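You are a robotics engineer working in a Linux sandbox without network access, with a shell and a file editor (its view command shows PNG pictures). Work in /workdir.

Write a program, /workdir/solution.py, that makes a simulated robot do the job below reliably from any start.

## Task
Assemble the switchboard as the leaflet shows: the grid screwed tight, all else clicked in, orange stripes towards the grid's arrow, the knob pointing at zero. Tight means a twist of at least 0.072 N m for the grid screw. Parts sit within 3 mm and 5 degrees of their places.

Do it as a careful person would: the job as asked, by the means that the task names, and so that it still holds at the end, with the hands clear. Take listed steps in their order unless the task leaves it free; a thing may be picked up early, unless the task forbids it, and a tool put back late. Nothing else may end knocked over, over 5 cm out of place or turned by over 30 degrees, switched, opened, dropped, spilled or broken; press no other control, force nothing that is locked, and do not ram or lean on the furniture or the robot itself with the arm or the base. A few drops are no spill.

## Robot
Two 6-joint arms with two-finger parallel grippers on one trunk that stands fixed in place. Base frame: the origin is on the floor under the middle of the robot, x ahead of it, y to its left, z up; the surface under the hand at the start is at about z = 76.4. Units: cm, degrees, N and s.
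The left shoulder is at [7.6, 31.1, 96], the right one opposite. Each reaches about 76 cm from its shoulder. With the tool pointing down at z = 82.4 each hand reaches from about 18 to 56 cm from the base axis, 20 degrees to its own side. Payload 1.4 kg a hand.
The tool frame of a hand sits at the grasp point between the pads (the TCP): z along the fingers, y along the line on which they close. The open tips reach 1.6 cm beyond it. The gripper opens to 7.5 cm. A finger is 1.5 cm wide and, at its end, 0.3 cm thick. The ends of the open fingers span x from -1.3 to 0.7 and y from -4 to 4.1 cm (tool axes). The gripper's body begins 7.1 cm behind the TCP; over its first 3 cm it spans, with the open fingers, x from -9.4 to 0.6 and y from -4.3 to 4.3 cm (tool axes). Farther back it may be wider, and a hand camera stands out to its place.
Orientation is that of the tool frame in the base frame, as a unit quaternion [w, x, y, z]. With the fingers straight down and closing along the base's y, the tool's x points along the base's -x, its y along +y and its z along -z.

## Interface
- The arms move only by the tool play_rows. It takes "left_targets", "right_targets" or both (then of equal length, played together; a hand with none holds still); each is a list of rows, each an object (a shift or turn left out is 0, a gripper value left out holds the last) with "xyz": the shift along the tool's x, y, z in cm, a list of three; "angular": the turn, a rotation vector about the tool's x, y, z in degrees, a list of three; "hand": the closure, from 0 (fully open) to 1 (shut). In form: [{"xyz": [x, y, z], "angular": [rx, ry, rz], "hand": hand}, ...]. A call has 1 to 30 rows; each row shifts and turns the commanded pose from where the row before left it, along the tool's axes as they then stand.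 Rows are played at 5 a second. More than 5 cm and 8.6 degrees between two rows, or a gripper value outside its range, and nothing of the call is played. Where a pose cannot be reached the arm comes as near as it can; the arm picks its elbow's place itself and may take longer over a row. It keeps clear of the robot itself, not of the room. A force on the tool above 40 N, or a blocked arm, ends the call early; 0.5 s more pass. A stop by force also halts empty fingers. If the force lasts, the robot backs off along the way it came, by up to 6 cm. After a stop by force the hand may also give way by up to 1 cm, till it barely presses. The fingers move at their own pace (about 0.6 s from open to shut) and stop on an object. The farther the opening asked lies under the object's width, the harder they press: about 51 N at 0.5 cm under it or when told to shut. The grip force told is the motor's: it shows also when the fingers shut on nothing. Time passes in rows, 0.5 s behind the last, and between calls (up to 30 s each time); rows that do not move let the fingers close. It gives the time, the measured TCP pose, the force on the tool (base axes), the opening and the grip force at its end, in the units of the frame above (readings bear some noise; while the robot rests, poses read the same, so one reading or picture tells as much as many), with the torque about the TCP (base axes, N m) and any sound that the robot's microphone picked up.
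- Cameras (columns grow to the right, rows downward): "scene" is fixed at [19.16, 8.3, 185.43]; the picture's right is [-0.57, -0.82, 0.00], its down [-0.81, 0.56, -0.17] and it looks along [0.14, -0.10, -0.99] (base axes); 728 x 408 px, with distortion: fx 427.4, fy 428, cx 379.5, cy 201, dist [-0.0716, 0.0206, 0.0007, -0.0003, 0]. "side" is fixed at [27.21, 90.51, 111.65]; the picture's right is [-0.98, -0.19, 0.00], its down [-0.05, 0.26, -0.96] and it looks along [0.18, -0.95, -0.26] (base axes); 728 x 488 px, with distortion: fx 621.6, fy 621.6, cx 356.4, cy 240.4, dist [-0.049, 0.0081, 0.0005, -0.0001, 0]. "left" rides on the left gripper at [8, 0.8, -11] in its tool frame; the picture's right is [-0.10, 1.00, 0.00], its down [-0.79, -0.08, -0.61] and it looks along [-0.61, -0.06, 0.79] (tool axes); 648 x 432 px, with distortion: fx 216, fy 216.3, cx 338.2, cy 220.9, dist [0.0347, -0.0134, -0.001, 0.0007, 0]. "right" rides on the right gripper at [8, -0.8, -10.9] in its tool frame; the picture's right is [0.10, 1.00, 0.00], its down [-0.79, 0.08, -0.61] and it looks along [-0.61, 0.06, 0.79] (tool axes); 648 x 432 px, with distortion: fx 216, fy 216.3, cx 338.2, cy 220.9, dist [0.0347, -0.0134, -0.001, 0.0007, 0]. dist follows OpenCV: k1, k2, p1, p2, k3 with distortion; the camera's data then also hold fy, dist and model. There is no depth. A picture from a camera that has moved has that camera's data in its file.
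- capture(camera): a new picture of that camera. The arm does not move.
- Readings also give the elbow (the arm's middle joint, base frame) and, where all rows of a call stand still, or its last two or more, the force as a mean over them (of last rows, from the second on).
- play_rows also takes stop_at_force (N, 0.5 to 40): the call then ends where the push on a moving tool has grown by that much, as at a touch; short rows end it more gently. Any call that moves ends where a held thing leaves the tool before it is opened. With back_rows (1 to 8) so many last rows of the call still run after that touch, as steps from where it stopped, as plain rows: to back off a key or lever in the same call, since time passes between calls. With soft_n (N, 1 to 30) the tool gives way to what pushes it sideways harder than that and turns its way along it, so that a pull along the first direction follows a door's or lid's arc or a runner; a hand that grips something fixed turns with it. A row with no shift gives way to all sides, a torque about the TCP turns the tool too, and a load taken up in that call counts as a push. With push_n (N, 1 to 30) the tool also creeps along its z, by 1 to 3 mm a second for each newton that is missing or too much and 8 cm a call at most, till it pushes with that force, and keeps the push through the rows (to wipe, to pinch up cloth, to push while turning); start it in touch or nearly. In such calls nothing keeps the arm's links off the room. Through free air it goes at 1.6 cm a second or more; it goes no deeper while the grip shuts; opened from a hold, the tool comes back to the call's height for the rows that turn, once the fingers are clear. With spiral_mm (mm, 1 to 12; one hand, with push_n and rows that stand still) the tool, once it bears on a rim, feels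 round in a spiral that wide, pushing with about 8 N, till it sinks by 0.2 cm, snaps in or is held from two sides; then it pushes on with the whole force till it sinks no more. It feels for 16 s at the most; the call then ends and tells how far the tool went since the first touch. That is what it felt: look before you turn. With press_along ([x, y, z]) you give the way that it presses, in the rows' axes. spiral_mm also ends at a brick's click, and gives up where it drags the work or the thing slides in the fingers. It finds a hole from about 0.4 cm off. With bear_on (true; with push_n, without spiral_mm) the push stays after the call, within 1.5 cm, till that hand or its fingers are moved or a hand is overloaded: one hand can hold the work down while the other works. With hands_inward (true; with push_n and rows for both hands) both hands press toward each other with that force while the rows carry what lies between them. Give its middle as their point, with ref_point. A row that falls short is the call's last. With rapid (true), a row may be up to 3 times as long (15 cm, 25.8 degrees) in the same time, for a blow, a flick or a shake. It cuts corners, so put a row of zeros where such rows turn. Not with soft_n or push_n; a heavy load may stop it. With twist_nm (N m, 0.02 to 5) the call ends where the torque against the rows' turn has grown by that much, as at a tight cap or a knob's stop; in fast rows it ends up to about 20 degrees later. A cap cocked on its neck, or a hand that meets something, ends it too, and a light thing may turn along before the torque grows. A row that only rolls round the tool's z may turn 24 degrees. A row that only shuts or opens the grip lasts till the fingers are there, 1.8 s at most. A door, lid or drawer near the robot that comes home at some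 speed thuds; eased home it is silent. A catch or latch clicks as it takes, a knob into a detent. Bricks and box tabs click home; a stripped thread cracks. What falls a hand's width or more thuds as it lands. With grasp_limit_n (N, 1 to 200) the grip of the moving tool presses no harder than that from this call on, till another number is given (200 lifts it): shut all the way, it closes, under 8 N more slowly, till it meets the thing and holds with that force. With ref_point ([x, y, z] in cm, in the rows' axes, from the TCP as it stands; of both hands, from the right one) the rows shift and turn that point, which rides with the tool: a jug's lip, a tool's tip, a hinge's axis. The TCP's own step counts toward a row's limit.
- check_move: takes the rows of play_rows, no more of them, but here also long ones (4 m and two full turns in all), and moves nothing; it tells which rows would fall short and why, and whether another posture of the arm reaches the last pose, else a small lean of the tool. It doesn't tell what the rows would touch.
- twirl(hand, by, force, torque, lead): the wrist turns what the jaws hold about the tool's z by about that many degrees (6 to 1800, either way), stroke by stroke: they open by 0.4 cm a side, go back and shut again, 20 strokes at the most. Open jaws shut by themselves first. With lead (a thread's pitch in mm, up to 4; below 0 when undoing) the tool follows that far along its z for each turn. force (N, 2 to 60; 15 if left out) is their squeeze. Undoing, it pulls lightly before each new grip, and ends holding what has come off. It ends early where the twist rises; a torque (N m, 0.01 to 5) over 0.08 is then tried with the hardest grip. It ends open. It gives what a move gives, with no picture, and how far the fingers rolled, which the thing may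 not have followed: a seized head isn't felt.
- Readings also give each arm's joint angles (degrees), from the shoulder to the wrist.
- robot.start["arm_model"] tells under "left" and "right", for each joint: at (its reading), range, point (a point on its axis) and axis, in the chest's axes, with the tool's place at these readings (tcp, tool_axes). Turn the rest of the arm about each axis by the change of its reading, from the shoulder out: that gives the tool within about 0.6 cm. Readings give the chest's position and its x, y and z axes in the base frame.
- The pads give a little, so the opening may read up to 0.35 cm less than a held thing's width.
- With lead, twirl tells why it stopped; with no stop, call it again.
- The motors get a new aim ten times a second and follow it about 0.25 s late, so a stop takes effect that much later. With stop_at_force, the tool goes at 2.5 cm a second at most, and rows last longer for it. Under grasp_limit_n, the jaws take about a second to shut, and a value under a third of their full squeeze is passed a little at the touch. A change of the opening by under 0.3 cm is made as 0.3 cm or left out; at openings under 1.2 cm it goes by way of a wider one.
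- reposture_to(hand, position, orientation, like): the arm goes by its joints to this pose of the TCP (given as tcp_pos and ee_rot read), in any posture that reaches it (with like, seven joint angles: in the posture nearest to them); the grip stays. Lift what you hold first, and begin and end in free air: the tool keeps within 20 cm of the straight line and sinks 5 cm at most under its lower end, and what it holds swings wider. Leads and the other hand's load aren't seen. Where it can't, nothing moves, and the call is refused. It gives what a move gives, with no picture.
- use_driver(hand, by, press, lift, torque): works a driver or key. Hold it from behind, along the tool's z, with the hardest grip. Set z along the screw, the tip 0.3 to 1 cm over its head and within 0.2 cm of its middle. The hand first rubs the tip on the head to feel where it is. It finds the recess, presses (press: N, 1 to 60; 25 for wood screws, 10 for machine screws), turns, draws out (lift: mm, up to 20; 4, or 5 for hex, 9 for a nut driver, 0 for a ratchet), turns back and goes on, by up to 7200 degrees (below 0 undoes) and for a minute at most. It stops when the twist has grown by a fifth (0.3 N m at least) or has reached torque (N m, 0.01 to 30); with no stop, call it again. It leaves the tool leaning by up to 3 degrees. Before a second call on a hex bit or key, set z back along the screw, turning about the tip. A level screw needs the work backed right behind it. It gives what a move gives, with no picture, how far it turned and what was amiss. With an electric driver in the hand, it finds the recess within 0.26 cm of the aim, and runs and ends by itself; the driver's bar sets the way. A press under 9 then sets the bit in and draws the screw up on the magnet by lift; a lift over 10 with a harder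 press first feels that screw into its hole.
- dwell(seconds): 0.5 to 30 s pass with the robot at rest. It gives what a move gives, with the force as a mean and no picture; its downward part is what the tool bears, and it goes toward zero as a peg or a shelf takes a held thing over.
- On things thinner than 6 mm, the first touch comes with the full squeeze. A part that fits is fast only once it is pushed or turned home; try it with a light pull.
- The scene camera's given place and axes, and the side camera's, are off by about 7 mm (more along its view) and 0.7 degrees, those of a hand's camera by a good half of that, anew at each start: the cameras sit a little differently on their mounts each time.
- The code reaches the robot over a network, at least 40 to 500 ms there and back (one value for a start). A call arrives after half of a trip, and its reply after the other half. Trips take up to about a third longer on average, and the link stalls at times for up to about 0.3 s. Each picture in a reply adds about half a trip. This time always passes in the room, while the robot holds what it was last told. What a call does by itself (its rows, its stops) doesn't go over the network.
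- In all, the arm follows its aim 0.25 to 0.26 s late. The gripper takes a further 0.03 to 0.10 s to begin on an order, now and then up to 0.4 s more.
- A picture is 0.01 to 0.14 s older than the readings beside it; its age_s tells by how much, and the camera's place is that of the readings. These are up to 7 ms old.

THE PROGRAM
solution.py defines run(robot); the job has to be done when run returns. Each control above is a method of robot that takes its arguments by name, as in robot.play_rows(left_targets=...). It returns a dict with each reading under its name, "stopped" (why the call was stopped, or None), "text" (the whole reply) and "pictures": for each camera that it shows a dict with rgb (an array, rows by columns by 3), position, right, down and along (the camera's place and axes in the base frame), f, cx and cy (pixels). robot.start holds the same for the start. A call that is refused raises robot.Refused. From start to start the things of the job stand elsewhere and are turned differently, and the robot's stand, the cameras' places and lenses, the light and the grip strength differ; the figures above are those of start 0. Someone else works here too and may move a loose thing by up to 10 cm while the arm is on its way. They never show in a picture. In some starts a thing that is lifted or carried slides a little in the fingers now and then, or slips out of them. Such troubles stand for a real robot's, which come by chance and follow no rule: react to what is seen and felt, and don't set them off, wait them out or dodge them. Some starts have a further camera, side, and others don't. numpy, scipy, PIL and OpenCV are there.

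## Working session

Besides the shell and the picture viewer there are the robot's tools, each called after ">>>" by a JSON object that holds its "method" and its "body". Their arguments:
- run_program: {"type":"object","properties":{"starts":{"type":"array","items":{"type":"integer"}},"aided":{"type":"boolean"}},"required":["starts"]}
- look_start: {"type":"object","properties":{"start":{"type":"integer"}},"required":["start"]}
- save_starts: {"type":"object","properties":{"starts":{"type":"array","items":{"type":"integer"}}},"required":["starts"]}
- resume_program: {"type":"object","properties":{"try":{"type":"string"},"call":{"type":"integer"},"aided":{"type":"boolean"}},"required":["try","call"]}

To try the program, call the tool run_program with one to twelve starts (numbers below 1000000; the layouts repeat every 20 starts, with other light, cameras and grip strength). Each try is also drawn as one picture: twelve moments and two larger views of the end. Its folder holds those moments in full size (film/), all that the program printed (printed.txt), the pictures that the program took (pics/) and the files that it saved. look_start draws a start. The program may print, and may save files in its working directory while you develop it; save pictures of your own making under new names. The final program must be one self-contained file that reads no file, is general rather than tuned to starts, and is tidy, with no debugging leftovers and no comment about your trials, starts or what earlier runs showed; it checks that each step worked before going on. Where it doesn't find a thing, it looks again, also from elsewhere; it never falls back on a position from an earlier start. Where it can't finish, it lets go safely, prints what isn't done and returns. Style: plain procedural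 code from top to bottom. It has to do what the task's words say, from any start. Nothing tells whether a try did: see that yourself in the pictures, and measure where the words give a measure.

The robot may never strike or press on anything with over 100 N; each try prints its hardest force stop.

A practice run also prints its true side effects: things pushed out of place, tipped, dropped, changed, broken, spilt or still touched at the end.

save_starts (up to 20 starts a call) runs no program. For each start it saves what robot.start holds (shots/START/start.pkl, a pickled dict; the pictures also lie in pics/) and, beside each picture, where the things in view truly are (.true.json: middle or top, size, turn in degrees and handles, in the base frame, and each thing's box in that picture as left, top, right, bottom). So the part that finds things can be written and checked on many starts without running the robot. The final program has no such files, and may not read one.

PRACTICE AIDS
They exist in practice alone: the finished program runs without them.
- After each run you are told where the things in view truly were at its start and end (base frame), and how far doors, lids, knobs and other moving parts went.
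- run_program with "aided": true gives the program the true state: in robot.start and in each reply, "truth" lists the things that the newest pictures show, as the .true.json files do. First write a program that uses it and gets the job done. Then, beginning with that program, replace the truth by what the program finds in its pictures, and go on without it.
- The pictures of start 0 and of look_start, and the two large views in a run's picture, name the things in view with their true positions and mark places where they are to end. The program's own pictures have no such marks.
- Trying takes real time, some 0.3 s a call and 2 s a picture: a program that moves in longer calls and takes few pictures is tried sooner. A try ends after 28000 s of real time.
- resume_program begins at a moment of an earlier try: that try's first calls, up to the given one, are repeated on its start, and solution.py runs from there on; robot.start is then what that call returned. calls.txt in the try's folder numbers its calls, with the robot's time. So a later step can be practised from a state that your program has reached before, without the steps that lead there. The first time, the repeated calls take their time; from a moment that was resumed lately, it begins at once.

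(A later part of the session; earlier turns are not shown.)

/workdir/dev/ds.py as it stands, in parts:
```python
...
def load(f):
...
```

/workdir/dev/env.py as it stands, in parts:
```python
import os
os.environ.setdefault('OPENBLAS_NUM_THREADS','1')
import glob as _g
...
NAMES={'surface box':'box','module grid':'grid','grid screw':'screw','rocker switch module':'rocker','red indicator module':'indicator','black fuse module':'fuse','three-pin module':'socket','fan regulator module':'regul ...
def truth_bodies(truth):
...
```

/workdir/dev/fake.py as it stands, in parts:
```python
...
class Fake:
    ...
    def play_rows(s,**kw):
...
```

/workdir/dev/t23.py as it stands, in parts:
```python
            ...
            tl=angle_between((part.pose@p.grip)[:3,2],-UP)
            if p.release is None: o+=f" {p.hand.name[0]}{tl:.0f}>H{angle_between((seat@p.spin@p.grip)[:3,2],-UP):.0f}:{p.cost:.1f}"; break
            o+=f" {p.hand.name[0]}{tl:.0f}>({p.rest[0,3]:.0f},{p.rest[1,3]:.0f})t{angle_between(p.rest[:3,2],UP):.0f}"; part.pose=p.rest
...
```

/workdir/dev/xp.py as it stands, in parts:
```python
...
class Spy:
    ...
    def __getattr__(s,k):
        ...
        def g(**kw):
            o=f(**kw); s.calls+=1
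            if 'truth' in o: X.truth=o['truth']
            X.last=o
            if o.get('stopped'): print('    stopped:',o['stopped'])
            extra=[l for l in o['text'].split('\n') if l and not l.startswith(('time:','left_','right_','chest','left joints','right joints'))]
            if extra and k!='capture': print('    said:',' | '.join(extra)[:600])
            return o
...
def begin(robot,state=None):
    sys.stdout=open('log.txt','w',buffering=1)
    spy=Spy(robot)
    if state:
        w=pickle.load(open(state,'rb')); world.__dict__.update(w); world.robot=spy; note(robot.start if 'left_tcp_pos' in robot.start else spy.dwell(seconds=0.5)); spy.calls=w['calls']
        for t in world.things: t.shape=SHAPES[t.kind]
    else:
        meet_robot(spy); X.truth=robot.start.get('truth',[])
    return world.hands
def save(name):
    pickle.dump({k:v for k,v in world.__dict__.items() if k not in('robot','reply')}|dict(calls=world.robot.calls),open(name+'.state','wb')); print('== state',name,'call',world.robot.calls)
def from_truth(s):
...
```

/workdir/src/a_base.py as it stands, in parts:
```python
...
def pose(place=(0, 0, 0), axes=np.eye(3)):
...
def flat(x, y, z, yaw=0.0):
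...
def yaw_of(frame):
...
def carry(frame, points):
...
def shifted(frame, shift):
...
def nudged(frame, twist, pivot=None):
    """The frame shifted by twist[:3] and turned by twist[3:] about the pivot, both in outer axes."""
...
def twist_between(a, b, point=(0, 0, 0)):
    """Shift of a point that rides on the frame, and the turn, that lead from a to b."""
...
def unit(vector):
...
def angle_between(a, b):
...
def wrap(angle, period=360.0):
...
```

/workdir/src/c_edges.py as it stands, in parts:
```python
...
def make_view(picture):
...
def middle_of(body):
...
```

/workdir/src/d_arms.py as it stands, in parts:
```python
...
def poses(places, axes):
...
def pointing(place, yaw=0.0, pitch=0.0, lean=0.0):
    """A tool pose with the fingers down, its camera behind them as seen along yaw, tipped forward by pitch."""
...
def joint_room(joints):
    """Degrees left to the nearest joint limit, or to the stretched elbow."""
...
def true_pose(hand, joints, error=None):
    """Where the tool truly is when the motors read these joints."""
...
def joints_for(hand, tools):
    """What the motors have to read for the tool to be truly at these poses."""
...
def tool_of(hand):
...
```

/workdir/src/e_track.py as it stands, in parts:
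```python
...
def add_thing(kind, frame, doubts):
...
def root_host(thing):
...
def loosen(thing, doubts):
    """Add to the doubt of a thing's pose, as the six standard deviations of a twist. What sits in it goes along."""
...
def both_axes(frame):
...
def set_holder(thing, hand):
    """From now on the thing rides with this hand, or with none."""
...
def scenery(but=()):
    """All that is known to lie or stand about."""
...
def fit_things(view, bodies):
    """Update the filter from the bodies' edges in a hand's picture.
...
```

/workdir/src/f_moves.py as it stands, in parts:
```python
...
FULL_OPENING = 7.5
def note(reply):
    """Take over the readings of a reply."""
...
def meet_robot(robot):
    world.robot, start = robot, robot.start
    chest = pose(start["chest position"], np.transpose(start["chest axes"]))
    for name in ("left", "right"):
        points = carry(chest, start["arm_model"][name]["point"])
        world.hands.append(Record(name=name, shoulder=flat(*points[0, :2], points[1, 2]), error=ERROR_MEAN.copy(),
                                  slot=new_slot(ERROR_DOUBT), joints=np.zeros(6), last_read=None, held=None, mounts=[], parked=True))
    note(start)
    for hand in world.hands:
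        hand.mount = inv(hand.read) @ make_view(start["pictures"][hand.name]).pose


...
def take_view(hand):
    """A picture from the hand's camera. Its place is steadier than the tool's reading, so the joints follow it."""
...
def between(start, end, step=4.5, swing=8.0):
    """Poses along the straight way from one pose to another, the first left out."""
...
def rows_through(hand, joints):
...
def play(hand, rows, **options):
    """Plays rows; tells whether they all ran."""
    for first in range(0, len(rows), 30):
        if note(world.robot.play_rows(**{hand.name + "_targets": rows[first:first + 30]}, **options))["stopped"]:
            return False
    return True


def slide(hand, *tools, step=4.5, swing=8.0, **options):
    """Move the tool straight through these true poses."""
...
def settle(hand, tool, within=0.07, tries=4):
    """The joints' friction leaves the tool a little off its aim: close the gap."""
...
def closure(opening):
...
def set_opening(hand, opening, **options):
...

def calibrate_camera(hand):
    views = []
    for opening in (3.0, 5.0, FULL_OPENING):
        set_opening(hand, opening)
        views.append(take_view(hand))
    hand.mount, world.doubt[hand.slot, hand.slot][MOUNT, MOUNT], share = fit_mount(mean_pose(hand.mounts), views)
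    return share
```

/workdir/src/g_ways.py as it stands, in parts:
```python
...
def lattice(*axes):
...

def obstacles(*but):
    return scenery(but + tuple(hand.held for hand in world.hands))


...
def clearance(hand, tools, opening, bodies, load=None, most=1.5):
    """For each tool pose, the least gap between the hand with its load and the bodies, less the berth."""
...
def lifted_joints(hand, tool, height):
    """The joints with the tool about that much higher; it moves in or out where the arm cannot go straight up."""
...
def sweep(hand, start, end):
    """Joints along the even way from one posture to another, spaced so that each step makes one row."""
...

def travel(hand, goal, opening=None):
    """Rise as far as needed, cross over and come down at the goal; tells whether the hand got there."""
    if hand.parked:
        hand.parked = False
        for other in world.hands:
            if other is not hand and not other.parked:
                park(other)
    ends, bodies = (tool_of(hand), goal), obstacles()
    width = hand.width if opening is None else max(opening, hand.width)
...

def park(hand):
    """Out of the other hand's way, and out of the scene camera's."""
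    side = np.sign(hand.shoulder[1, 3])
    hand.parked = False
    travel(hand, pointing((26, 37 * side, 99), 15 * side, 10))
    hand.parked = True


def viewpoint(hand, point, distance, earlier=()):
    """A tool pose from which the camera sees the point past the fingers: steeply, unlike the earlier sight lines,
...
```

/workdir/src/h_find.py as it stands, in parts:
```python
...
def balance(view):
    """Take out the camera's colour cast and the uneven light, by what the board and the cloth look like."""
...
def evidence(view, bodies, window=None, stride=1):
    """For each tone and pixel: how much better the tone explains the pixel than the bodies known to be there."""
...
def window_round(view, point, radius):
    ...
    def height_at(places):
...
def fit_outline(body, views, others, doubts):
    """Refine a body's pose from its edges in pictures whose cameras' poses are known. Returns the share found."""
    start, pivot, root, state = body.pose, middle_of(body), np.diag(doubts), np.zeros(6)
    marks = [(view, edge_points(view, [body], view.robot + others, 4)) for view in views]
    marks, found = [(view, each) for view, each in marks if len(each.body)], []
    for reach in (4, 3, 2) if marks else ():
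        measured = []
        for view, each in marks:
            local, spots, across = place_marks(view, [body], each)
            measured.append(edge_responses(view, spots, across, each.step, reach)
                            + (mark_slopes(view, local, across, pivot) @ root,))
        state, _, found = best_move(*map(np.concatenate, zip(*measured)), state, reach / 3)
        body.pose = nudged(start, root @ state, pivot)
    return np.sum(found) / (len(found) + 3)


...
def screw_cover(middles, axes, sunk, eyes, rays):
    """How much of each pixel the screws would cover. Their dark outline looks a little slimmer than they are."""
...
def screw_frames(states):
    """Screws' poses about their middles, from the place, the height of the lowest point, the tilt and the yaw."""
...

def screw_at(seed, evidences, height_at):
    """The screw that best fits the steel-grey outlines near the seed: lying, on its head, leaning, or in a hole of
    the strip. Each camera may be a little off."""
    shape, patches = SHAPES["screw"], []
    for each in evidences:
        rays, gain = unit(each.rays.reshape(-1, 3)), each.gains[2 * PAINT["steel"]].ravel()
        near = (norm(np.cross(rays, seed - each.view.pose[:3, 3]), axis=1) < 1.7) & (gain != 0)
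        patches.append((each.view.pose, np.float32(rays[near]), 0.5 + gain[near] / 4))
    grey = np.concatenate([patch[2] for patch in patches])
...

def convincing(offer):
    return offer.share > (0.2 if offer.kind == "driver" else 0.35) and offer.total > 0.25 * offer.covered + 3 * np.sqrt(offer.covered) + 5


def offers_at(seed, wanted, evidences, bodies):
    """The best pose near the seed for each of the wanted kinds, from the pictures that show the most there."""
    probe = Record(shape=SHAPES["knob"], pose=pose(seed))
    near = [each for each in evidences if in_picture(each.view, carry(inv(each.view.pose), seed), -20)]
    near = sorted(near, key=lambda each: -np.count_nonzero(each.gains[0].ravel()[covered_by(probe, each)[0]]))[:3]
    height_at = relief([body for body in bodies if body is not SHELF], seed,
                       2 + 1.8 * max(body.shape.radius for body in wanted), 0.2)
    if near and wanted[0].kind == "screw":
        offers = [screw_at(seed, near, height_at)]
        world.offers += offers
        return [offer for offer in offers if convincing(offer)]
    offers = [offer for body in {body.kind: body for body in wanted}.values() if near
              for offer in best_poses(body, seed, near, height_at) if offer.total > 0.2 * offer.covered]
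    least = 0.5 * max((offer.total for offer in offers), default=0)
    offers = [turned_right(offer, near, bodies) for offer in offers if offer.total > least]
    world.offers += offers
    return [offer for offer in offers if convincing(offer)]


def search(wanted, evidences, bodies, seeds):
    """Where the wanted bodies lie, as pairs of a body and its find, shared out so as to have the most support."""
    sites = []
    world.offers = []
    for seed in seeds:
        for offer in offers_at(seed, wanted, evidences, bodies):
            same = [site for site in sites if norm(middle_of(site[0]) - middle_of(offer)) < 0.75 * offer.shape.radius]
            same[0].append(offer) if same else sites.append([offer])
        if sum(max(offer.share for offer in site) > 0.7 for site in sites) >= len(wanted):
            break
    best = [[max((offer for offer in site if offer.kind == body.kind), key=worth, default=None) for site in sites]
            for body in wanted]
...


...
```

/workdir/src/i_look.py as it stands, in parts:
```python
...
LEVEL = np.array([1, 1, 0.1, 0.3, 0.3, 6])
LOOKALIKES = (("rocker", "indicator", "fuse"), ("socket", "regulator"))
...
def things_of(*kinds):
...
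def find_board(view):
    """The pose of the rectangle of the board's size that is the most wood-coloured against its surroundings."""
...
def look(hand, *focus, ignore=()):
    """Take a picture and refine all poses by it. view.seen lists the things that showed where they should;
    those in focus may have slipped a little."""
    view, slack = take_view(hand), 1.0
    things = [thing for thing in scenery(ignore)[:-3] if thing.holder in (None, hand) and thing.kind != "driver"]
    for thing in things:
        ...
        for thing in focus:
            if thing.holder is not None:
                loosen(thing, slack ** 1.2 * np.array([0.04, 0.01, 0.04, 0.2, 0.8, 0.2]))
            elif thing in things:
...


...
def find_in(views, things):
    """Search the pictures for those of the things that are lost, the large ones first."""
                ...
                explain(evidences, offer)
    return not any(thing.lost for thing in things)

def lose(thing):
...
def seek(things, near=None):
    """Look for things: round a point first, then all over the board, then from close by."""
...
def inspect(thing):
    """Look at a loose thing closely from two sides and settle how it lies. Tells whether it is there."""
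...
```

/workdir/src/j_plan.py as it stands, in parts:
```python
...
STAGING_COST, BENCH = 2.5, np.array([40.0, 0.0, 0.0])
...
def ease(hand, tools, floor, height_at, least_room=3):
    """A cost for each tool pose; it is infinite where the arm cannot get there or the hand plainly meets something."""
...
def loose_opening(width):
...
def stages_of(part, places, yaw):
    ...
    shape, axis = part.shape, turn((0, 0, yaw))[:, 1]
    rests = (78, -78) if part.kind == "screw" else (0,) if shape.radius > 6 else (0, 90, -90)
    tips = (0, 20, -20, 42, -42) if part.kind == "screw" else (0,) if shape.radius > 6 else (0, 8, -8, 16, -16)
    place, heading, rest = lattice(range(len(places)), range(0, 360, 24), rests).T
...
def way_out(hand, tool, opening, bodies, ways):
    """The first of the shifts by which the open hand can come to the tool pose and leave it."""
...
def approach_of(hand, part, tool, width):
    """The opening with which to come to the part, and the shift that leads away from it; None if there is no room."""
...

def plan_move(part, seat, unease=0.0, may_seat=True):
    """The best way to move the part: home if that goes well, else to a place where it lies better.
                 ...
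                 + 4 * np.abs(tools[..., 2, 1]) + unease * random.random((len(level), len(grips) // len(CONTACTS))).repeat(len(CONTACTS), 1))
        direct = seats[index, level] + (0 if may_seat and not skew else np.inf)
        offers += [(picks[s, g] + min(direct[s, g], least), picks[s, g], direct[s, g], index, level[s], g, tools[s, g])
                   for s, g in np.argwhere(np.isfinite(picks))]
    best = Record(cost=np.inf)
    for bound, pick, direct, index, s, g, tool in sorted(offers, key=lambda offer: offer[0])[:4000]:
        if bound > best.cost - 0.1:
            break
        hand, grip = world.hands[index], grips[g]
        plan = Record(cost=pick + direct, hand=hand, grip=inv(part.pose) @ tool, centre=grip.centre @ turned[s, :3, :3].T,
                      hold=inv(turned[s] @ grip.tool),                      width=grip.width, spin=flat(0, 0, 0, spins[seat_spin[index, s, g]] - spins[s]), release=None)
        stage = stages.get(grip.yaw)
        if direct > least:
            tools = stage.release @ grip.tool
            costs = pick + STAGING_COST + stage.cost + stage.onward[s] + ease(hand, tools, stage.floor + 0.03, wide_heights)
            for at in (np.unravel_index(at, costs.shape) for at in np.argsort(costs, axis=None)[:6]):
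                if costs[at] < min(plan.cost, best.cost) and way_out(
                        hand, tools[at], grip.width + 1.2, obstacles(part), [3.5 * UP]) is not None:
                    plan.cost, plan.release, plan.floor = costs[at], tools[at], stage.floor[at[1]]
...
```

```bash
cd /workdir && python - <<'E'
s=open('src/j_plan.py').read()
s=s.replace("else (0, 90, -90)\n","else (0, 90, -90, 180)\n")
a=s.index('    best = Record(cost=np.inf)\n')
s=s[:a]+'''    best = Record(cost=np.inf)
    for bound, pick, direct, index, s, g, tool in sorted(offers, key=lambda offer: offer[0])[:4000]:
        if bound > best.cost - 0.1:
            break
        hand, grip = world.hands[index], grips[g]
        plan = Record(hand=hand, grip=inv(part.pose) @ tool, hold=inv(turned[s] @ grip.tool), width=grip.width,
                      centre=carry(turned[s], grip.centre), spin=flat(0, 0, 0, spins[seat_spin[index, s, g]] - spins[s]))
        staged = best_stage(plan, part, stages.get(grip.yaw), s, turned[s], wide_heights)
        plan.cost, plan.home = pick + min(direct, staged), direct <= staged
        approach = approach_of(hand, part, tool, grip.width) if plan.cost < best.cost else None
        if approach is not None:
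            best, (plan.opening, plan.away) = plan, approach
    return best if np.isfinite(best.cost) else None
'''
s=s.replace('''def plan_move(''','''def best_stage(plan, part, stages, spin, turned, height_at):
    """Adds to the plan where to set the part down, should it not go home at once; returns the cost from there on."""
    plan.release = None
    if stages is not None:
        tools = stages.release @ inv(plan.hold @ turned)
        costs = STAGING_COST + stages.cost + stages.onward[spin] + ease(plan.hand, tools, stages.floor + 0.03, height_at)
        for at in zip(*np.unravel_index(np.argsort(costs, axis=None)[:6], costs.shape)):
            if costs[at] < np.inf and way_out(plan.hand, tools[at], plan.width + 1.2, obstacles(part), [3.5 * UP]) is not None:
                plan.release, plan.rest = tools[at], stages.rest[at[1]] @ inv(turned)
                plan.floor = stages.floor[at[1]]
                return costs[at]
    return np.inf


def plan_move(''')
s=s.replace("def plan_move(part, seat, unease=0.0, may_seat=True):","def plan_move(part, seat, unease=0.0):").replace("(0 if may_seat and not skew else np.inf)","(np.inf if skew else 0)")
open('src/j_plan.py','w').write(s)

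s=open('src/h_find.py').read()
a=s.index('def screw_at('); b=s.index('def convincing(')
s=s[:a]+'''def grey_patches(point, evidences):
    """For each picture: the camera's pose, the sight lines that pass near the point, and how steel-grey each looks."""
    patches = []
    for each in evidences:
        rays, gain = unit(each.rays.reshape(-1, 3)), each.gains[2 * PAINT["steel"]].ravel()
        near = (norm(np.cross(rays, point - each.view.pose[:3, 3]), axis=1) < 1.7) & (gain != 0)
        patches.append((each.view.pose, np.float32(rays[near]), 0.5 + gain[near] / 4))
    return patches


def screw_misfit(frames, shifts, patches):
    """Cover less greyness, for screws' poses about their middles and two sideways shifts of each camera."""
    sunk = 0.65 * (frames[0, 2, 2] > 0.99 and frames[0, 2, 3] < BOARD_Z + 1)
    return np.hstack([screw_cover(frames[:, :3, 3], frames[:, :3, 2], sunk,
                                  camera[:3, 3] + shifts[:, 2 * k:2 * k + 2] @ camera[:3, :2].T, rays) - grey
                      for k, (camera, rays, grey) in enumerate(patches)])


def fit_screw(frames_of, count, patches, camera_doubt):
    """Fit a screw whose pose follows from so many numbers, each in units of its doubt."""
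    state, grey = np.zeros(count + 2 * len(patches)), np.concatenate([patch[2] for patch in patches])
    for _ in range(9):
        states = state + 0.02 * np.eye(len(state) + 1, len(state), -1)
        frames = frames_of(states[:, :count])
        miss = screw_misfit(frames, camera_doubt * states[:, count:], patches) / 0.6
        slopes = (miss[1:] - miss[0]) / 0.02
        state = state - np.linalg.solve(slopes @ slopes.T + 1.5 * np.eye(len(state)), slopes @ miss[0] + state)
    shape, cover = SHAPES["screw"], 0.6 * miss[0] + grey
    return Record(kind="screw", shape=shape, pose=frames[0] @ pose(-shape.middle), cost=miss[0] @ miss[0] + state @ state,
                  covered=cover.sum(), total=4 * cover @ (grey - 0.25),
                  share=cover @ grey / (cover @ cover + (1 - cover) @ np.maximum(2 * grey - 1, 0) + 3))


def screw_at(seed, evidences, height_at):
    """The screw that best fits the grey outlines near the seed: lying, on its head, leaning, or in the strip."""
    patches, steps, starts, found = grey_patches(seed, evidences), np.linspace(-0.5, 0.5, 5), [], []
    for tilt, lowest, leeway in ((78, 0, 2), (180, 0, 2), (40, -0.6, 15), (115, 0.6, 15)):
        states = lattice(seed[0] + steps, seed[1] + steps, [0], [tilt], range(0, 360, 360 if tilt == 180 else 20))
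        states[:, 2] = height_at(screw_frames(states) @ (0, 0, lowest, 1))
        misses = screw_misfit(screw_frames(states), np.zeros((1, 2 * len(patches))), patches)
        starts.append((states[(misses ** 2).sum(1).argmin()], (1, 1, 0.06, leeway, 50), 1 + leeway / 70))
    starts += [(np.r_[hole, 0, 0], (0.12, 0.12, 0.05, 1, 1), 0.7)
               for hole in carry(world.things[0].pose, STRIP_HOLES) if norm(hole - seed) < 1.3]
    for start, doubts, odds in starts:
        found.append(fit_screw(lambda states: screw_frames(start + states * doubts), 5, patches, 0.06))
        found[-1].cost *= odds
    return min(found, key=lambda each: each.cost)


def refit_screw(screw, view, axes, doubts):
    """The screw as one more picture shows it, given the doubts of a twist about its head along these axes."""
    head, middle = carry(screw.pose, (0, 0, 1.4)), middle_of(screw)

    def frames_of(states):
        twists = (states * doubts) @ both_axes(axes).T
        spins = Rotation.from_rotvec(np.radians(twists[:, 3:])).as_matrix()
        return poses(head + twists[:, :3] + spins @ (middle - head), spins @ screw.pose[:3, :3])

    seen = evidence(view, scenery([screw]), window_round(view, middle, 2.2))
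    return fit_screw(frames_of, 6, grey_patches(middle, [seen]), 0.015)


'''+s[b:]
s=s.replace("        world.offers += offers\n","").replace("    world.offers += offers\n","").replace("    world.offers = []\n","")
open('src/h_find.py','w').write(s)

s=open('src/f_moves.py').read()
s=s.replace('''        if note(world.robot.play_rows(**{hand.name + "_targets": rows[first:first + 30]}, **options))["stopped"]:
            return False''','''        reply = note(world.robot.play_rows(**{hand.name + "_targets": rows[first:first + 30]}, **options))
        if reply["stopped"] or "out of reach" in reply["text"]:
            return False''')
open('src/f_moves.py','w').write(s)

s=open('src/g_ways.py').read()
a=s.index('def travel('); b=s.index('def park(')
s=s[:a]+'''def route(hand, goal, opening):
    """Rows that rise as far as needed, cross over and come down at the goal. Long ways pass over everything."""
    ends, bodies = (tool_of(hand), goal), obstacles()
    bodies += [HEADROOM] * int(norm(ends[0][:2, 3] - goal[:2, 3]) > 10)
    width = hand.width if opening is None else max(opening, hand.width)

    def room(joints):
        return clearance(hand, true_pose(hand, np.array(joints)), width, bodies, hand.held, 4.0)

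    steps = [[lifted_joints(hand, end, height) for height in (0, 1.5, 3, 5, 7, 10, 14)] for end in ends]
    steps = [joints[np.argmax(np.minimum(room(joints), 1.2)):] for joints in steps]
    for extra in range(5):
        way = sweep(hand, *(joints[min(extra, len(joints) - 1)] for joints in steps))
        from_ends = np.minimum(np.arange(len(way)), np.arange(len(way))[::-1])
        if (room(way) > np.minimum(1.1 + 0.5 * from_ends, 2.4)).all():
            break
    rise = between(ends[0], true_pose(hand, way[0]), 2.5) if norm(way[0] - hand.joints) > 0.5 else []
    fall = between(true_pose(hand, way[-1]), goal, 2.0)
    rows = rows_through(hand, np.vstack([joints_for(hand, rise + [true_pose(hand, way[0])])[:-1], way[1:],
                                         joints_for(hand, fall)]))
    if opening is not None:
        rows[min(len(rise), len(rows) - 1)]["hand"] = closure(opening)
    return rows


def travel(hand, goal, opening=None):
    """Take the hand to a pose, with the other one out of the way; tells whether it got there with its load."""
    if hand.parked:
        hand.parked = False
        for other in world.hands:
            if other is not hand and not other.parked:
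                park(other)
    for _ in range(3):
        done = play(hand, route(hand, goal, opening))
        if let_fall(hand):
            return False
        if done and norm(tool_of(hand)[:3, 3] - goal[:3, 3]) < 1.5:
            return True
    return False


def let_fall(hand):
    """Tells whether the hand has just lost its load, which then counts as lost below the hand."""
    part = hand.held
    if part is None or hand.width > 0.5 * hand.held_width:
        return False
    set_holder(part, None)
    part.pose, part.lost = shifted(part.pose, (BOARD_Z + 1 - middle_of(part)[2]) * UP), True
    return True


'''+s[b:]
s=s.replace("\n\ndef obstacles(","HEADROOM = Record(shape=SHAPES[\"table\"], pose=flat(0, 0, BOARD_Z + 4.7))\n\n\ndef obstacles(",1).replace("\n\nHEADROOM","\nHEADROOM")
open('src/g_ways.py','w').write(s)

s=open('src/i_look.py').read()
s=s.replace('''thing.kind != "driver"]''','''thing.kind not in ("driver", "screw")]''')
s=s.replace('''            if thing.holder is not None:
                loosen(thing, slack''','''            if thing in things and thing.holder is not None:
                loosen(thing, slack''')
s=s.replace("    return not any(thing.lost for thing in things)","    return not any(thing.lost and thing.kind != \"driver\" for thing in things)")
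s+='''

def sight(hand, part):
    """Look from where the hand is and refine the poses; tells whether the part shows about where it was thought."""
    view = look(hand, part)
    if part.kind != "screw":
        return part in view.seen
    balance(view)
    if part.holder is None:
        found = refit_screw(part, view, np.eye(4), (0.15, 0.15, 0.04, 1.5, 1.5, 6))
    else:
        found = refit_screw(part, view, tool_of(hand), (0.08, 0.02, 0.08, 1, 6, 2))
    if found.share > 0.5:
        part.pose, part.grip = found.pose, inv(tool_of(hand)) @ found.pose
    return found.share > 0.5


def get_ready():
    """Find the board and the box, and learn from pictures of them how each arm and camera is off."""
    for hand in world.hands:
        park(hand)
    frame = find_board(make_view(world.robot.capture(camera="scene")["pictures"]["scene"]))
    for hand in world.hands:
        if frame is None:
            travel(hand, pointing((42, 0.3 * hand.shoulder[1, 3], 112), 0, -15), FULL_OPENING)
            frame = find_board(take_view(hand))
    if frame is None:
        return False
    add_thing("board", frame, (1.3, 1.3, 0.01, 0.03, 0.03, 1.2))
    for kind in ("box", "grid", "plate", "driver", "knob", "screw", "screw") + 3 * ("rocker",) + sum(LOOKALIKES, ()):
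        add_thing(kind, frame, np.zeros(6)).lost = True
    box, point = world.things[1], carry(frame, (-5, 0, 0))
    for hand in sorted(world.hands, key=lambda hand: norm(hand.shoulder[:3, 3] - point)):
        views = []
        for distance in (25, 22, 24, 20, 26, 23):
            travel(hand, viewpoint(hand, point, distance, [unit(point - view.pose[:3, 3]) for view in views])[1], FULL_OPENING)
            if not hand.calibrated:
                hand.calibrated = calibrate_camera(hand)
            views.append(take_view(hand))
            balance(views[-1])
            if box.lost and find_in(views[-1:], [box]):
                put(box, box.pose, (2.5, 2.5, 0.02, 0.05, 0.05, 4))
                fit_things(views[-1], [box])
            views[-1] = look(hand)
            if sum(box in view.seen and world.things[0] in view.seen for view in views) >= 3 and hand.calibrated:
                break
    return not box.lost
'''
open('src/i_look.py','w').write(s)
s=open('src/f_moves.py').read()
s=s.replace("held=None, mounts=[], parked=True))","held=None, mounts=[],\n                                  parked=True, calibrated=False))")
s=s.replace('''def calibrate_camera(hand):
''','''def calibrate_camera(hand):
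    """Measure how the camera sits on the hand; tells whether enough of the fingers' outline showed."""
''').replace("    return share\n","    return share > 0.55\n")
open('src/f_moves.py','w').write(s)
E
cat > src/k_work.py <<'E'


# ---------------------------------------------------------------- taking parts and putting them home

# How high over its seat a part is when it begins to enter, and how high when it is in but not yet pressed home.
ENTRIES = dict(grid=(0.5, 0.2), screw=(0.72, 0.42), knob=(0.8, 0.55), plate=(1.9, 0.6),
               **{kind: (1.4, 0.95) for kind in sum(LOOKALIKES, ())})


def seat_of(part):
    return part.base.pose @ part.seat


def locate(part):
    """Make sure where a loose part is and how it lies, searching for it if need be."""
    if not part.lost and inspect(part):
        return True
    return seek([part], middle_of(part)) and inspect(part)


def take(part, plan):
    """Come to the part with an eye on it, grip it and lift it. Tells whether it is held as planned."""
    hand, planned = plan.hand, part.pose
    if not travel(hand, shifted(part.pose @ plan.grip, plan.away), plan.opening):
        return False
    for share in (1, 0.35):
        settle(hand, shifted(part.pose @ plan.grip, share * plan.away), 0.2, 2)
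        there = sight(hand, part)
        moved = twist_between(planned, part.pose, plan.centre)
        if not there or norm(moved[:3]) > 0.9 or norm(moved[3:]) > 14:
            slide(hand, shifted(planned @ plan.grip, plan.away))
            return False
    slide(hand, part.pose @ plan.grip, step=0.5)
    settle(hand, part.pose @ plan.grip, 0.06, 2)
    set_opening(hand, 0, grasp_limit_n=200)
    tool = tool_of(hand)
    if abs(hand.width - plan.width + 0.07) > 0.35 and not (part.kind == "screw" and not plan.home and 0.15 < hand.width < 1.8):
        set_opening(hand, plan.opening)
        slide(hand, shifted(tool, plan.away), step=1.5)
        return False
    slip = twist_between(inv(plan.grip), inv(tool) @ part.pose, plan.centre) * (1, 0, 1, 0, 1, 0)
    set_holder(part, hand)
    part.grip, hand.held_width = nudged(plan.hold, slip, carry(plan.hold, plan.centre)), hand.width
    put(part, tool @ part.grip, (0.07, 0.03, 0.07, 0.8, 1.5, 1.0))
    slide(hand, shifted(tool, plan.away), step=0.8)
    return not let_fall(hand) and (sight(hand, part) or part.kind == "screw")


def let_go(hand, opening):
    """Open the fingers and rise; the part stays where it is."""
    if hand.held is not None:
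        set_holder(hand.held, None)
    set_opening(hand, opening)
    slide(hand, shifted(tool_of(hand), 1.2 * UP), shifted(tool_of(hand), 3.5 * UP), step=1.2)


def set_down(part, plan, origin):
    """Put a held part where the plan says, or else back where it came from, and let it come to rest."""
    hand = plan.hand
    tool, rest = (origin @ plan.grip, origin) if plan.release is None else (plan.release, plan.rest)
    floor = carry(rest, part.shape.corners)[:, 2].min()
    if travel(hand, shifted(tool, 3.5 * UP)):
        sight(hand, part)
        lowest = carry(tool @ part.grip, part.shape.corners)[:, 2].min()
        tool = shifted(tool, max(floor - lowest + 0.04, -0.3 * (part.kind != "screw")) * UP)
        slide(hand, shifted(tool, 0.8 * UP), step=1.0)
        settle(hand, shifted(tool, 0.8 * UP), 0.15, 1)
        slide(hand, tool, step=0.4)
    if hand.held is not None:
        let_go(hand, min(hand.held_width + 1.2, FULL_OPENING))
        put(part, rest, np.array([0.4, 0.4, 0.05, 1, 1, 5]))


def press(hand, force, seconds=1.2, **options):
    """Push straight down; tells whether something clicked."""
    play(hand, [{}] * round(5 * seconds), push_n=force, press_along=(-tool_of(hand)[2, :3]).tolist(), **options)
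    return "heard:" in world.reply["text"]


def height_over_seat(part, plan):
    """How high a held part still is; the arm bends a little under a push, which its readings do not show."""
    return (middle_of(part) - carry(seat_of(part), part.shape.middle))[2] + 0.03 * max(plan.hand.force[2], 0)


def line_up(part, plan):
    """Bring a held part right over its seat. Tells whether both showed and the grip still allows it to go in."""
    hand, entry = plan.hand, ENTRIES[part.kind][0]

    def aim(height):
        return shifted(seat_of(part) @ plan.spin, height * UP) @ inv(part.grip)

    if not travel(hand, aim(entry + 3)):
        return False
    for index, height in enumerate((3, 0.6, 0.35, 0.35, 0.35)):
        if index:
            settle(hand, aim(entry + height), 0.05)
        if let_fall(hand):
            return False
        view = look(hand, part, part.base)
        if root_host(part.base) in view.missed or part.base in view.missed:
            lose(root_host(part.base))
            return False
        if part in view.missed:
            return False
        miss = twist_between(tool_of(hand), aim(entry + height), (0, 0, 1.6))
        if index > 1 and norm(miss[:2]) < 0.06 and norm(miss[3:]) < 0.8:
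            break
    lowest = aim(ENTRIES[part.kind][1] - 0.1 if part.kind == "screw" else 0.1)
    return (joint_room(joints_for(hand, lowest)) > 0.5
            and clearance(hand, lowest[None], hand.width, obstacles(part))[0] > -0.15)


def push_home(part, plan):
    """Lower the part into its seat, feeling for it if it stands on the rim, and press it in."""
    hand, (entry, inside) = plan.hand, ENTRIES[part.kind]
    clicks = part.kind not in ("grid", "screw")
    slide(hand, shifted(tool_of(hand), -0.6 * UP), step=0.3)
    clicked = press(hand, 7 if clicks else 4, 1.6)
    if not clicked and height_over_seat(part, plan) > inside:
        clicked = press(hand, 8, spiral_mm=3)
    if height_over_seat(part, plan) > inside + 0.3 * clicks and not clicked:
        return False
    for force in (18, 30) if clicks else ():
        clicked = clicked or press(hand, force, 1.6)
    return clicked or not clicks


def put_home(part, plan):
    """Seat a held part and let go of it; tells whether it sits there."""
    hand = plan.hand
    for _ in range(3):
        if not line_up(part, plan):
            return False
        if push_home(part, plan):
            let_go(hand, loose_opening(plan.width))
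            part.host = part.base
            part.seat = part.seat @ plan.spin
            put(part, seat_of(part), (0.05, 0.05, 0.03, 0.3, 0.3, 0.5))
            return part.kind == "screw" or sight(hand, part)
        slide(hand, shifted(tool_of(hand), (ENTRIES[part.kind][0] + 1.5) * UP), step=0.8)
        if let_fall(hand):
            return False
        loosen(part, (0.1, 0.02, 0.1, 1, 4, 1))
    return False


def fit_part(part):
    """Get a part into its seat, by way of other places where it lies awkwardly or is out of reach."""
    failures = 0
    for _ in range(10):
        box = root_host(part.base)
        if box.lost and not locate(box) or not locate(part):
            failures += 3
        else:
            plan, origin = plan_move(part, seat_of(part), 0.5 * failures), part.pose
            taken = plan is not None and take(part, plan)
            if taken and plan.home and put_home(part, plan):
                return True
            part.host = None
            failures += not taken or plan.home
            if part.holder is not None:
                set_down(part, plan, origin)
        if failures > 6:
            break
    return False


# ---------------------------------------------------------------- turning the screws

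def screw_grip(place, yaw, pitch):
    """The tool pose that has the fingertips round a screw's head, just over the grid."""
    return pointing(place + 0.12 * UP, yaw, pitch) @ flat(-0.1 - pitch / 45, 0, -1.62) @ flat(0, 0, -pitch / 130)


def best_stroke(place):
    """The hand, its pitch and the yaws from and to which it can turn the screw farthest in one go."""
    yaws, offers = np.arange(200.0, -200, -5), []
    for hand, pitch in itertools.product(world.hands, (0, 7, 14, 21)):
        tools = screw_grip(place, yaws + yaw_towards(hand, place), pitch)
        joints = joints_for(hand, tools)
        free = (joint_room(joints) > 3) & (np.abs(joints[:, 5]) < 108) & (np.abs(yaws) < 150)
        free &= clearance(hand, tools, 2.2, obstacles(*things_of("screw"))) > -0.05
        first, last = np.flatnonzero(np.diff(free)).reshape(-1, 2).T
        offers += [(5 * (b - a) - 1.5 * abs(pitch - 7) - 10 * hand.parked - norm(place - hand.shoulder[:3, 3]), hand, pitch,
                    *(yaws[[a + 1, b]] + yaw_towards(hand, place))) for a, b in zip(first, last) if b - a > 8]
    return max(offers, key=lambda offer: offer[0], default=None)


def yaw_towards(hand, place):
    return np.degrees(np.arctan2(*(place - hand.shoulder[:3, 3])[1::-1]))


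def tighten(screw):
    """Run the screw in with the fingertips, gently so that they slip rather than swing the box round,
    then pull it tight with the hardest grip. Tells whether the twist was felt to rise."""
    box, grid = root_host(screw), screw.base

    def hole():
        return carry(seat_of(screw), (0, 0, ENTRIES["screw"][0]))

    def stroke(start, end, squeeze, **options):
        slide(hand, *screw_grip(hole() + UP, np.linspace(at, start, 2 + int(abs(at - start) / 8)), pitch), swing=8.4)
        loosen(box, 0.2 * LEVEL)
        if grid not in look(hand, grid).seen:
            return None
        settle(hand, screw_grip(hole(), start, pitch), 0.07, 3)
        set_opening(hand, 0, grasp_limit_n=squeeze)
        if not 0.4 < hand.width < 1.1:
            return None
        if options:
            press(hand, 5, 0.6)
        count = int((start - end) / (3 if options else 8))
        places = np.linspace(hole(), home if not options else hole(), count + 1)
        free = slide(hand, *screw_grip(places, np.linspace(start, end, count + 1), pitch)[1:], swing=8.4, **options)
        set_opening(hand, 2.2)
        slide(hand, shifted(tool_of(hand), UP))
        return free

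    home, offer = hole(), best_stroke(hole())
    if offer is None:
        return False
    _, hand, pitch, first, last = offer
    at = first
    if not travel(hand, screw_grip(hole() + 3 * UP, first, pitch), 2.2) or grid not in look(hand, grid).seen:
        return False
    for turns_due in (6.8, 1.5, 1.5, 3):
        for _ in range(int(np.ceil(360 * turns_due / (first - last)))):
            if stroke(first, last, 18) is None:
                return False
            at = last
        firm = 0
        for twist in (0.15, 0.15, 0.12, 0.12):
            before, start = yaw_of(box.pose), (first + last) / 2 + 15
            down = (-screw_grip(home, start, pitch)[2, :3]).tolist()
            free = stroke(start, start - 30, 200, twist_nm=twist, push_n=5, press_along=down)
            at = yaw_of(tool_of(hand) @ DOWN)
            at = start + wrap(at - start)
            if free is None:
                return False
            loosen(box, 0.4 * LEVEL)
            look(hand, grid)
            firm += not free and "torque" in str(world.stop) or wrap(before - yaw_of(box.pose)) > 4
            if firm == 2:
                return True
    return False
E
cat > src/l_run.py <<'E'


# ---------------------------------------------------------------- the job

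def lay_out_seats():
    """Note for each part what it goes into and where, as the leaflet shows; returns the steps in their order."""
    box, grid, plate, knob, regulator = (things_of(kind)[0] for kind in ("box", "grid", "plate", "knob", "regulator"))
    rockers = sorted(things_of("rocker"), key=lambda part: norm(middle_of(part) - middle_of(box)))
    screws = things_of("screw")
    seats = [(grid, box, (0, 0, 3.1)), (screws[0], grid, (0, 7.8, -0.2)), (screws[1], grid, (0, -7.8, -0.2))]
    seats += [(part, grid, (3.9, y, -0.88)) for part, y in zip(rockers, (5.2, 2.6, 0, -2.6))]
    seats += [(things_of(kind)[0], grid, (x, y, -0.88)) for kind, x, y in (
        ("fuse", -3.9, 0), ("indicator", 3.9, -5.2), ("socket", -3.9, 3.9), ("regulator", -3.9, -3.9))]
    seats += [(knob, regulator, (0, 0, 2.8)), (plate, grid, (0, 0, -0.07))]
    for part, base, place in seats:
        part.base, part.seat = base, flat(*place)
    return [seat[0] for seat in seats]


def assemble():
    """Does the leaflet's steps in their order. Returns what is left undone, or None."""
    if not get_ready():
        return "anything: the board with the box was not found"
    board, screws = world.things[0], things_of("screw")
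    seek([thing for thing in world.things if thing.lost and thing.kind != "screw"])
    seek(screws, carry(board.pose, (15.5, -7, 0)))
    parts = lay_out_seats()
    for part in parts:
        if not fit_part(part):
            return "the %s and all steps after it" % part.kind
        if part is screws[1] and not all(tighten(screw) for screw in screws):
            return "the tightening of the screws and all steps after it"
    return None


def run(robot):
    meet_robot(robot)
    undone = assemble()
    for hand in world.hands:
        if not hand.parked:
            park(hand)
    print("Not done: " + undone if undone else "The switchboard is assembled.")
E
python - <<'E'
s=open('/workdir/src/f_moves.py').read()
s=s.replace('''        if reply["stopped"] or "out of reach" in reply["text"]:
''','''        if reply["stopped"] or "out of reach" in reply["text"]:
            world.stop = reply["text"]
''')
open('/workdir/src/f_moves.py','w').write(s)
E
cat > dev/live.py <<'E'
# development harness: runs src/*.py with logging, saved pictures and saved states
import os,sys,time,pickle,functools,traceback,glob,copyreg
os.environ.setdefault('OPENBLAS_NUM_THREADS','1')
import env
from env import *
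np.set_printoptions(suppress=True,linewidth=200,precision=2)
env.Thing.__module__='env'
L=Record(depth=0,calls=0,pics=0,truth=[],t=0,cpu=time.process_time(),last='')
def out(*a): print(f"{L.t:5.0f} c{L.calls:<4d}"+'  '*L.depth,*a)
class Spy:
    def __init__(s,r): s.r=r; s.start=r.start; s.Refused=r.Refused
    def __getattr__(s,k):
        f=getattr(s.r,k)
        def g(**kw):
            o=f(**kw); L.calls+=1; L.t=o.get('time',L.t)
            if 'truth' in o: L.truth=o['truth']
            if k=='capture': L.pics+=1; L.pic=o['pictures'][kw['camera']]
            extra=[l for l in o['text'].split('\n') if l and not l.startswith(('time:','left_','right_','chest','left joints','right joints'))]
            if extra and k!='capture': out('said:',' | '.join(extra).replace('; the commanded pose is now the measured one','')[:230])
            return o
        return g
def nm(t): return t.kind if hasattr(t,'kind') else str(t)
def where(t): return f"{t.kind}{middle_of(t).round(1).tolist()} yaw {yaw_of(t.pose):.0f} tilt {angle_between(t.pose[:3,2],UP):.0f}"+(' LOST' if t.lost else '')
def truth_of(t):
    B=[b for b in truth_bodies(L.truth) if b.kind=='box']; T=[x for x in L.truth if NAMES.get(x['name'])==t.kind]
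    if not B or not T or world.things[1].lost: return ''
    M=world.things[1].pose@inv(B[0].pose); c=min(T,key=lambda x:norm(carry(M,x['centre'])-middle_of(t)))
    return f" TRUE d{carry(M,c['centre'])-middle_of(t)} yaw {wrap(c['yaw']+90+yaw_of(M)):.0f} tilt {c['tilt']}"
def save(name):
    d={k:v for k,v in world.__dict__.items() if k not in('robot','reply')}
    pickle.dump(dict(world=d,calls=L.calls,pics=L.pics),open(name+'.state','wb')); out('== state',name)
def wrapf(name,before=None,after=None,nest=True):
    f=getattr(env,name)
    def g(*a,**k):
        if before: before(*a,**k)
        L.depth+=nest
        try: r=f(*a,**k)
        finally: L.depth-=nest
        if after: after(r,*a,**k)
        return r
    setattr(env,name,g)
def dump_view(v):
    ok,jpg=cv2.imencode('.png',np.asarray(L.pic['rgb'])[...,::-1])
    pickle.dump(dict(png=jpg,pic={k:x for k,x in L.pic.items() if k!='rgb'},pose=v.pose,hand=v.hand.name,tool=tool_of(v.hand),width=v.hand.width,joints=[h.joints for h in world.hands],
        things=[(t.kind,t.pose,t.lost) for t in world.things],truth=L.truth),open(f'p{L.pics:03d}.pk','wb'))
def a_look(v,hand,*focus,ignore=()):
    dump_view(v)
    out(f'. p{L.pics}',hand.name[0],' '.join(f'{t.kind[:3]}:{n}/{s:.1f}' for t,(n,s) in v.shares.items() if t in focus or (n>=8 and s<.55) or t.kind=='box'),*(['MISSED',*map(nm,v.missed)] if v.missed else []))
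def a_plan(p,part,*a):
    if p is None: return out('plan NONE')
    out('plan',p.hand.name,'HOME' if p.home else 'stage',f'cost {p.cost:.1f} tilt {angle_between((part.pose@p.grip)[:3,2],-UP):.0f} hold {angle_between(p.hold[:3,2],-UP):.0f} w{p.width:.1f} open {p.opening:.1f} pad',carry(p.hold,p.centre)[[0,2]],'away',p.away,*([] if p.home else ['rest',p.rest[:3,3],round(angle_between(p.rest[:3,2],UP))]))
def hook():
    wrapf('look',after=a_look,nest=False)
    wrapf('calibrate_camera',after=lambda r,h:out('calibrate',h.name,r),nest=False)
    wrapf('get_ready',after=lambda r:(out('ready',r,where(world.things[0]),where(world.things[1]),*[f'{h.error[:6]} {h.error[6:12]}' for h in world.hands]),save('ready')))
    wrapf('seek',before=lambda t,near=None:out('seek',*map(nm,t)),after=lambda r,t,near=None:(out('seek ->',r),[out('  ',where(x),truth_of(x)) for x in t]))
    wrapf('inspect',after=lambda r,t:out('inspect',r,where(t),truth_of(t)))
    wrapf('plan_move',after=a_plan)
    wrapf('take',after=lambda r,t,p:out('take',r,'w',p.hand.width,'g',p.hand.squeeze,*(['slip',twist_between(p.hold,t.grip,p.centre),truth_of(t)] if t.holder else [])))
    wrapf('set_down',after=lambda r,t,*a:out('set_down',where(t)))
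    wrapf('line_up',after=lambda r,t,p:out('line_up',r,'off',twist_between(seat_of(t)@p.spin,t.pose),truth_of(t)))
    wrapf('press',after=lambda r,h,f,*a,**k:out('press',f,*k,r,'F',h.force,'w',h.width,*(['h %.2f'%env.height_over_seat(h.held,Record(hand=h))] if h.held else [])),nest=False)
    wrapf('put_home',after=lambda r,t,p:out('put_home',r,'off',twist_between(seat_of(t),t.pose),truth_of(t)))
    wrapf('refit_screw',after=lambda r,s,*a:out('refit %.2f cov %.0f'%(r.share,r.covered),twist_between(s.pose,r.pose,(0,0,1.4))),nest=False)
    wrapf('fit_part',before=lambda t:(save('%02d%s'%(L.calls,t.kind)),out('FIT',t.kind)),after=lambda r,t:out('FIT',t.kind,'->',r,'cpu %.0f'%time.process_time()))
    wrapf('tighten',before=lambda t:(save('%02dtighten'%L.calls),out('TIGHTEN')),after=lambda r,t:out('TIGHTEN ->',r,where(world.things[1]),truth_of(t)))
    wrapf('best_stroke',after=lambda r,p:out('stroke',*([r[1].name,*r[2:]] if r else ['NONE'])))
    wrapf('travel',after=lambda r,h,*a:r or out('travel FAILED',h.name),nest=False)
def start(robot,state=None):
    sys.stdout=open('log.txt','w',buffering=1); hook(); spy=Spy(robot)
    if state:
        d=pickle.load(open(state,'rb')); world.__dict__.update(d['world']); world.robot=spy; L.calls,L.pics=d['calls'],d['pics']
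        for t in world.things: t.shape=SHAPES[t.kind]
        note(robot.start if 'left_tcp_pos' in robot.start else spy.dwell(seconds=.5))
    return spy
def guarded(f,*a):
    try: f(*a)
    except Exception: traceback.print_exc(file=sys.stdout); sys.__stdout__.write('CRASH\n')
    out('END cpu %.0f pics %d'%(time.process_time(),L.pics))
def full(robot): guarded(env.run,start(robot))
E
cat > solution.py <<'E'
import sys; sys.path.insert(0,'/workdir/dev')
from live import *
def go(spy):
    meet_robot(spy); env.get_ready(); board=world.things[0]
    env.seek([t for t in world.things if t.lost and t.kind!='screw'])
    env.seek(things_of('screw'),carry(board.pose,(15.5,-7,0))); save('found')
    env.fit_part(lay_out_seats()[0])
def run(robot): guarded(go,start(robot))
E
cd dev; sed -i 's/if p.release is None: o+=/if p.home: o+=/' t23.py; python t23.py 19 | cut -c1-900
```

```text
19|28s|gri l12>H12:0.7|scr l36>(39,21)t78 l50>H28:2.0|scr r46>H32:2.2|roc l6>H6:0.7|roc l6>H6:0.7|roc l6>H6:0.8|roc l6>H6:0.9|fus r24>(29,-15)t0 r0>H0:1.0|ind r6>(29,-15)t180 r24>(28,-16)t90 l36>(30,24)t0 l6>H6:0.8|soc r0>(29,-16)t0 l18>H18:1.0|reg l0>H0:1.1|kno r6>H6:0.8|pla r6>H6:1.2
```

>>> {"method": "run_program", "body": {"starts": [3], "aided": true}}

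```text
start 3: the program ran to its end; ended at 256 s after 162 calls; force stops 0; side effects: none; picture: runs/017_start3/film.png
truly, at the start (base frame, cm): surface box middle [39.5, 2.0, 79.1], turned -90.0 degrees; module grid middle [53.0, 26.5, 78.8], turned -90.0 degrees; grid screw middle [58.5, -2.8, 78.1], turned -90.0 degrees; grid screw middle [62.7, -11.0, 77.2], turned -62.0 degrees; rocker switch module middle [38.0, 17.0, 79.0], turned -90.0 degrees; rocker switch module middle [38.0, 22.8, 79.0], turned -90.0 degrees; rocker switch module middle [38.0, 28.6, 79.0], turned -90.0 degrees; rocker switch module middle [38.0, 34.4, 79.0], turned -90.0 degrees; red indicator module middle [26.5, -14.4, 78.2], turned 180.0 degrees; black fuse module middle [31.3, -21.6, 78.5], turned 144.0 degrees; three-pin module middle [32.6, -29.6, 78.7], turned -84.0 degrees; fan regulator module middle [39.5, -25.4, 79.1], turned -95.0 degrees; regulator knob middle [39.8, -18.9, 78.1], turned -14.0 degrees; face plate middle [53.5, -23.5, 78.7], turned -90.0 degrees; switchboard kit board middle [45.0, 2.0, 77.2], turned -90.0 degrees; cross screwdriver middle [52.5, 1.9, 78.8], turned -90.0 degrees
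truly, at the end (base frame, cm): surface box middle [39.5, 2.0, 79.1], turned -90.0 degrees; module grid middle [53.3, 26.6, 78.8], turned -90.0 degrees; grid screw middle [58.5, -2.8, 78.1], turned -90.0 degrees; grid screw middle [62.7, -11.0, 77.2], turned -62.0 degrees; rocker switch module middle [38.0, 17.0, 79.0], turned -90.0 degrees; rocker switch module middle [38.0, 22.8, 79.0], turned -90.0 degrees; rocker switch module middle [38.0, 28.6, 79.0], turned -90.0 degrees; rocker switch module middle [38.0, 34.4, 79.0], turned -90.0 degrees; red indicator module middle [26.5, -14.4, 78.2], turned 180.0 degrees; black fuse module middle [31.3, -21.6, 78.5], turned 144.0 degrees; three-pin module middle [32.6, -29.6, 78.7], turned -84.0 degrees; fan regulator module middle [39.5, -25.4, 79.1], turned -95.0 degrees; regulator knob middle [39.8, -18.9, 78.1], turned -14.0 degrees; face plate middle [53.5, -23.5, 78.7], turned -90.0 degrees; cross screwdriver middle [52.5, 2.0, 78.8], turned -89.0 degrees; switchboard kit board middle [45.0, 2.0, 77.2], turned -90.0 degrees
truly, parts that move: right tool box catch turns from 0 (shut) to 100 (open) degrees: 0 at the start, 0 to 0 on the way, 0 at the end
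```

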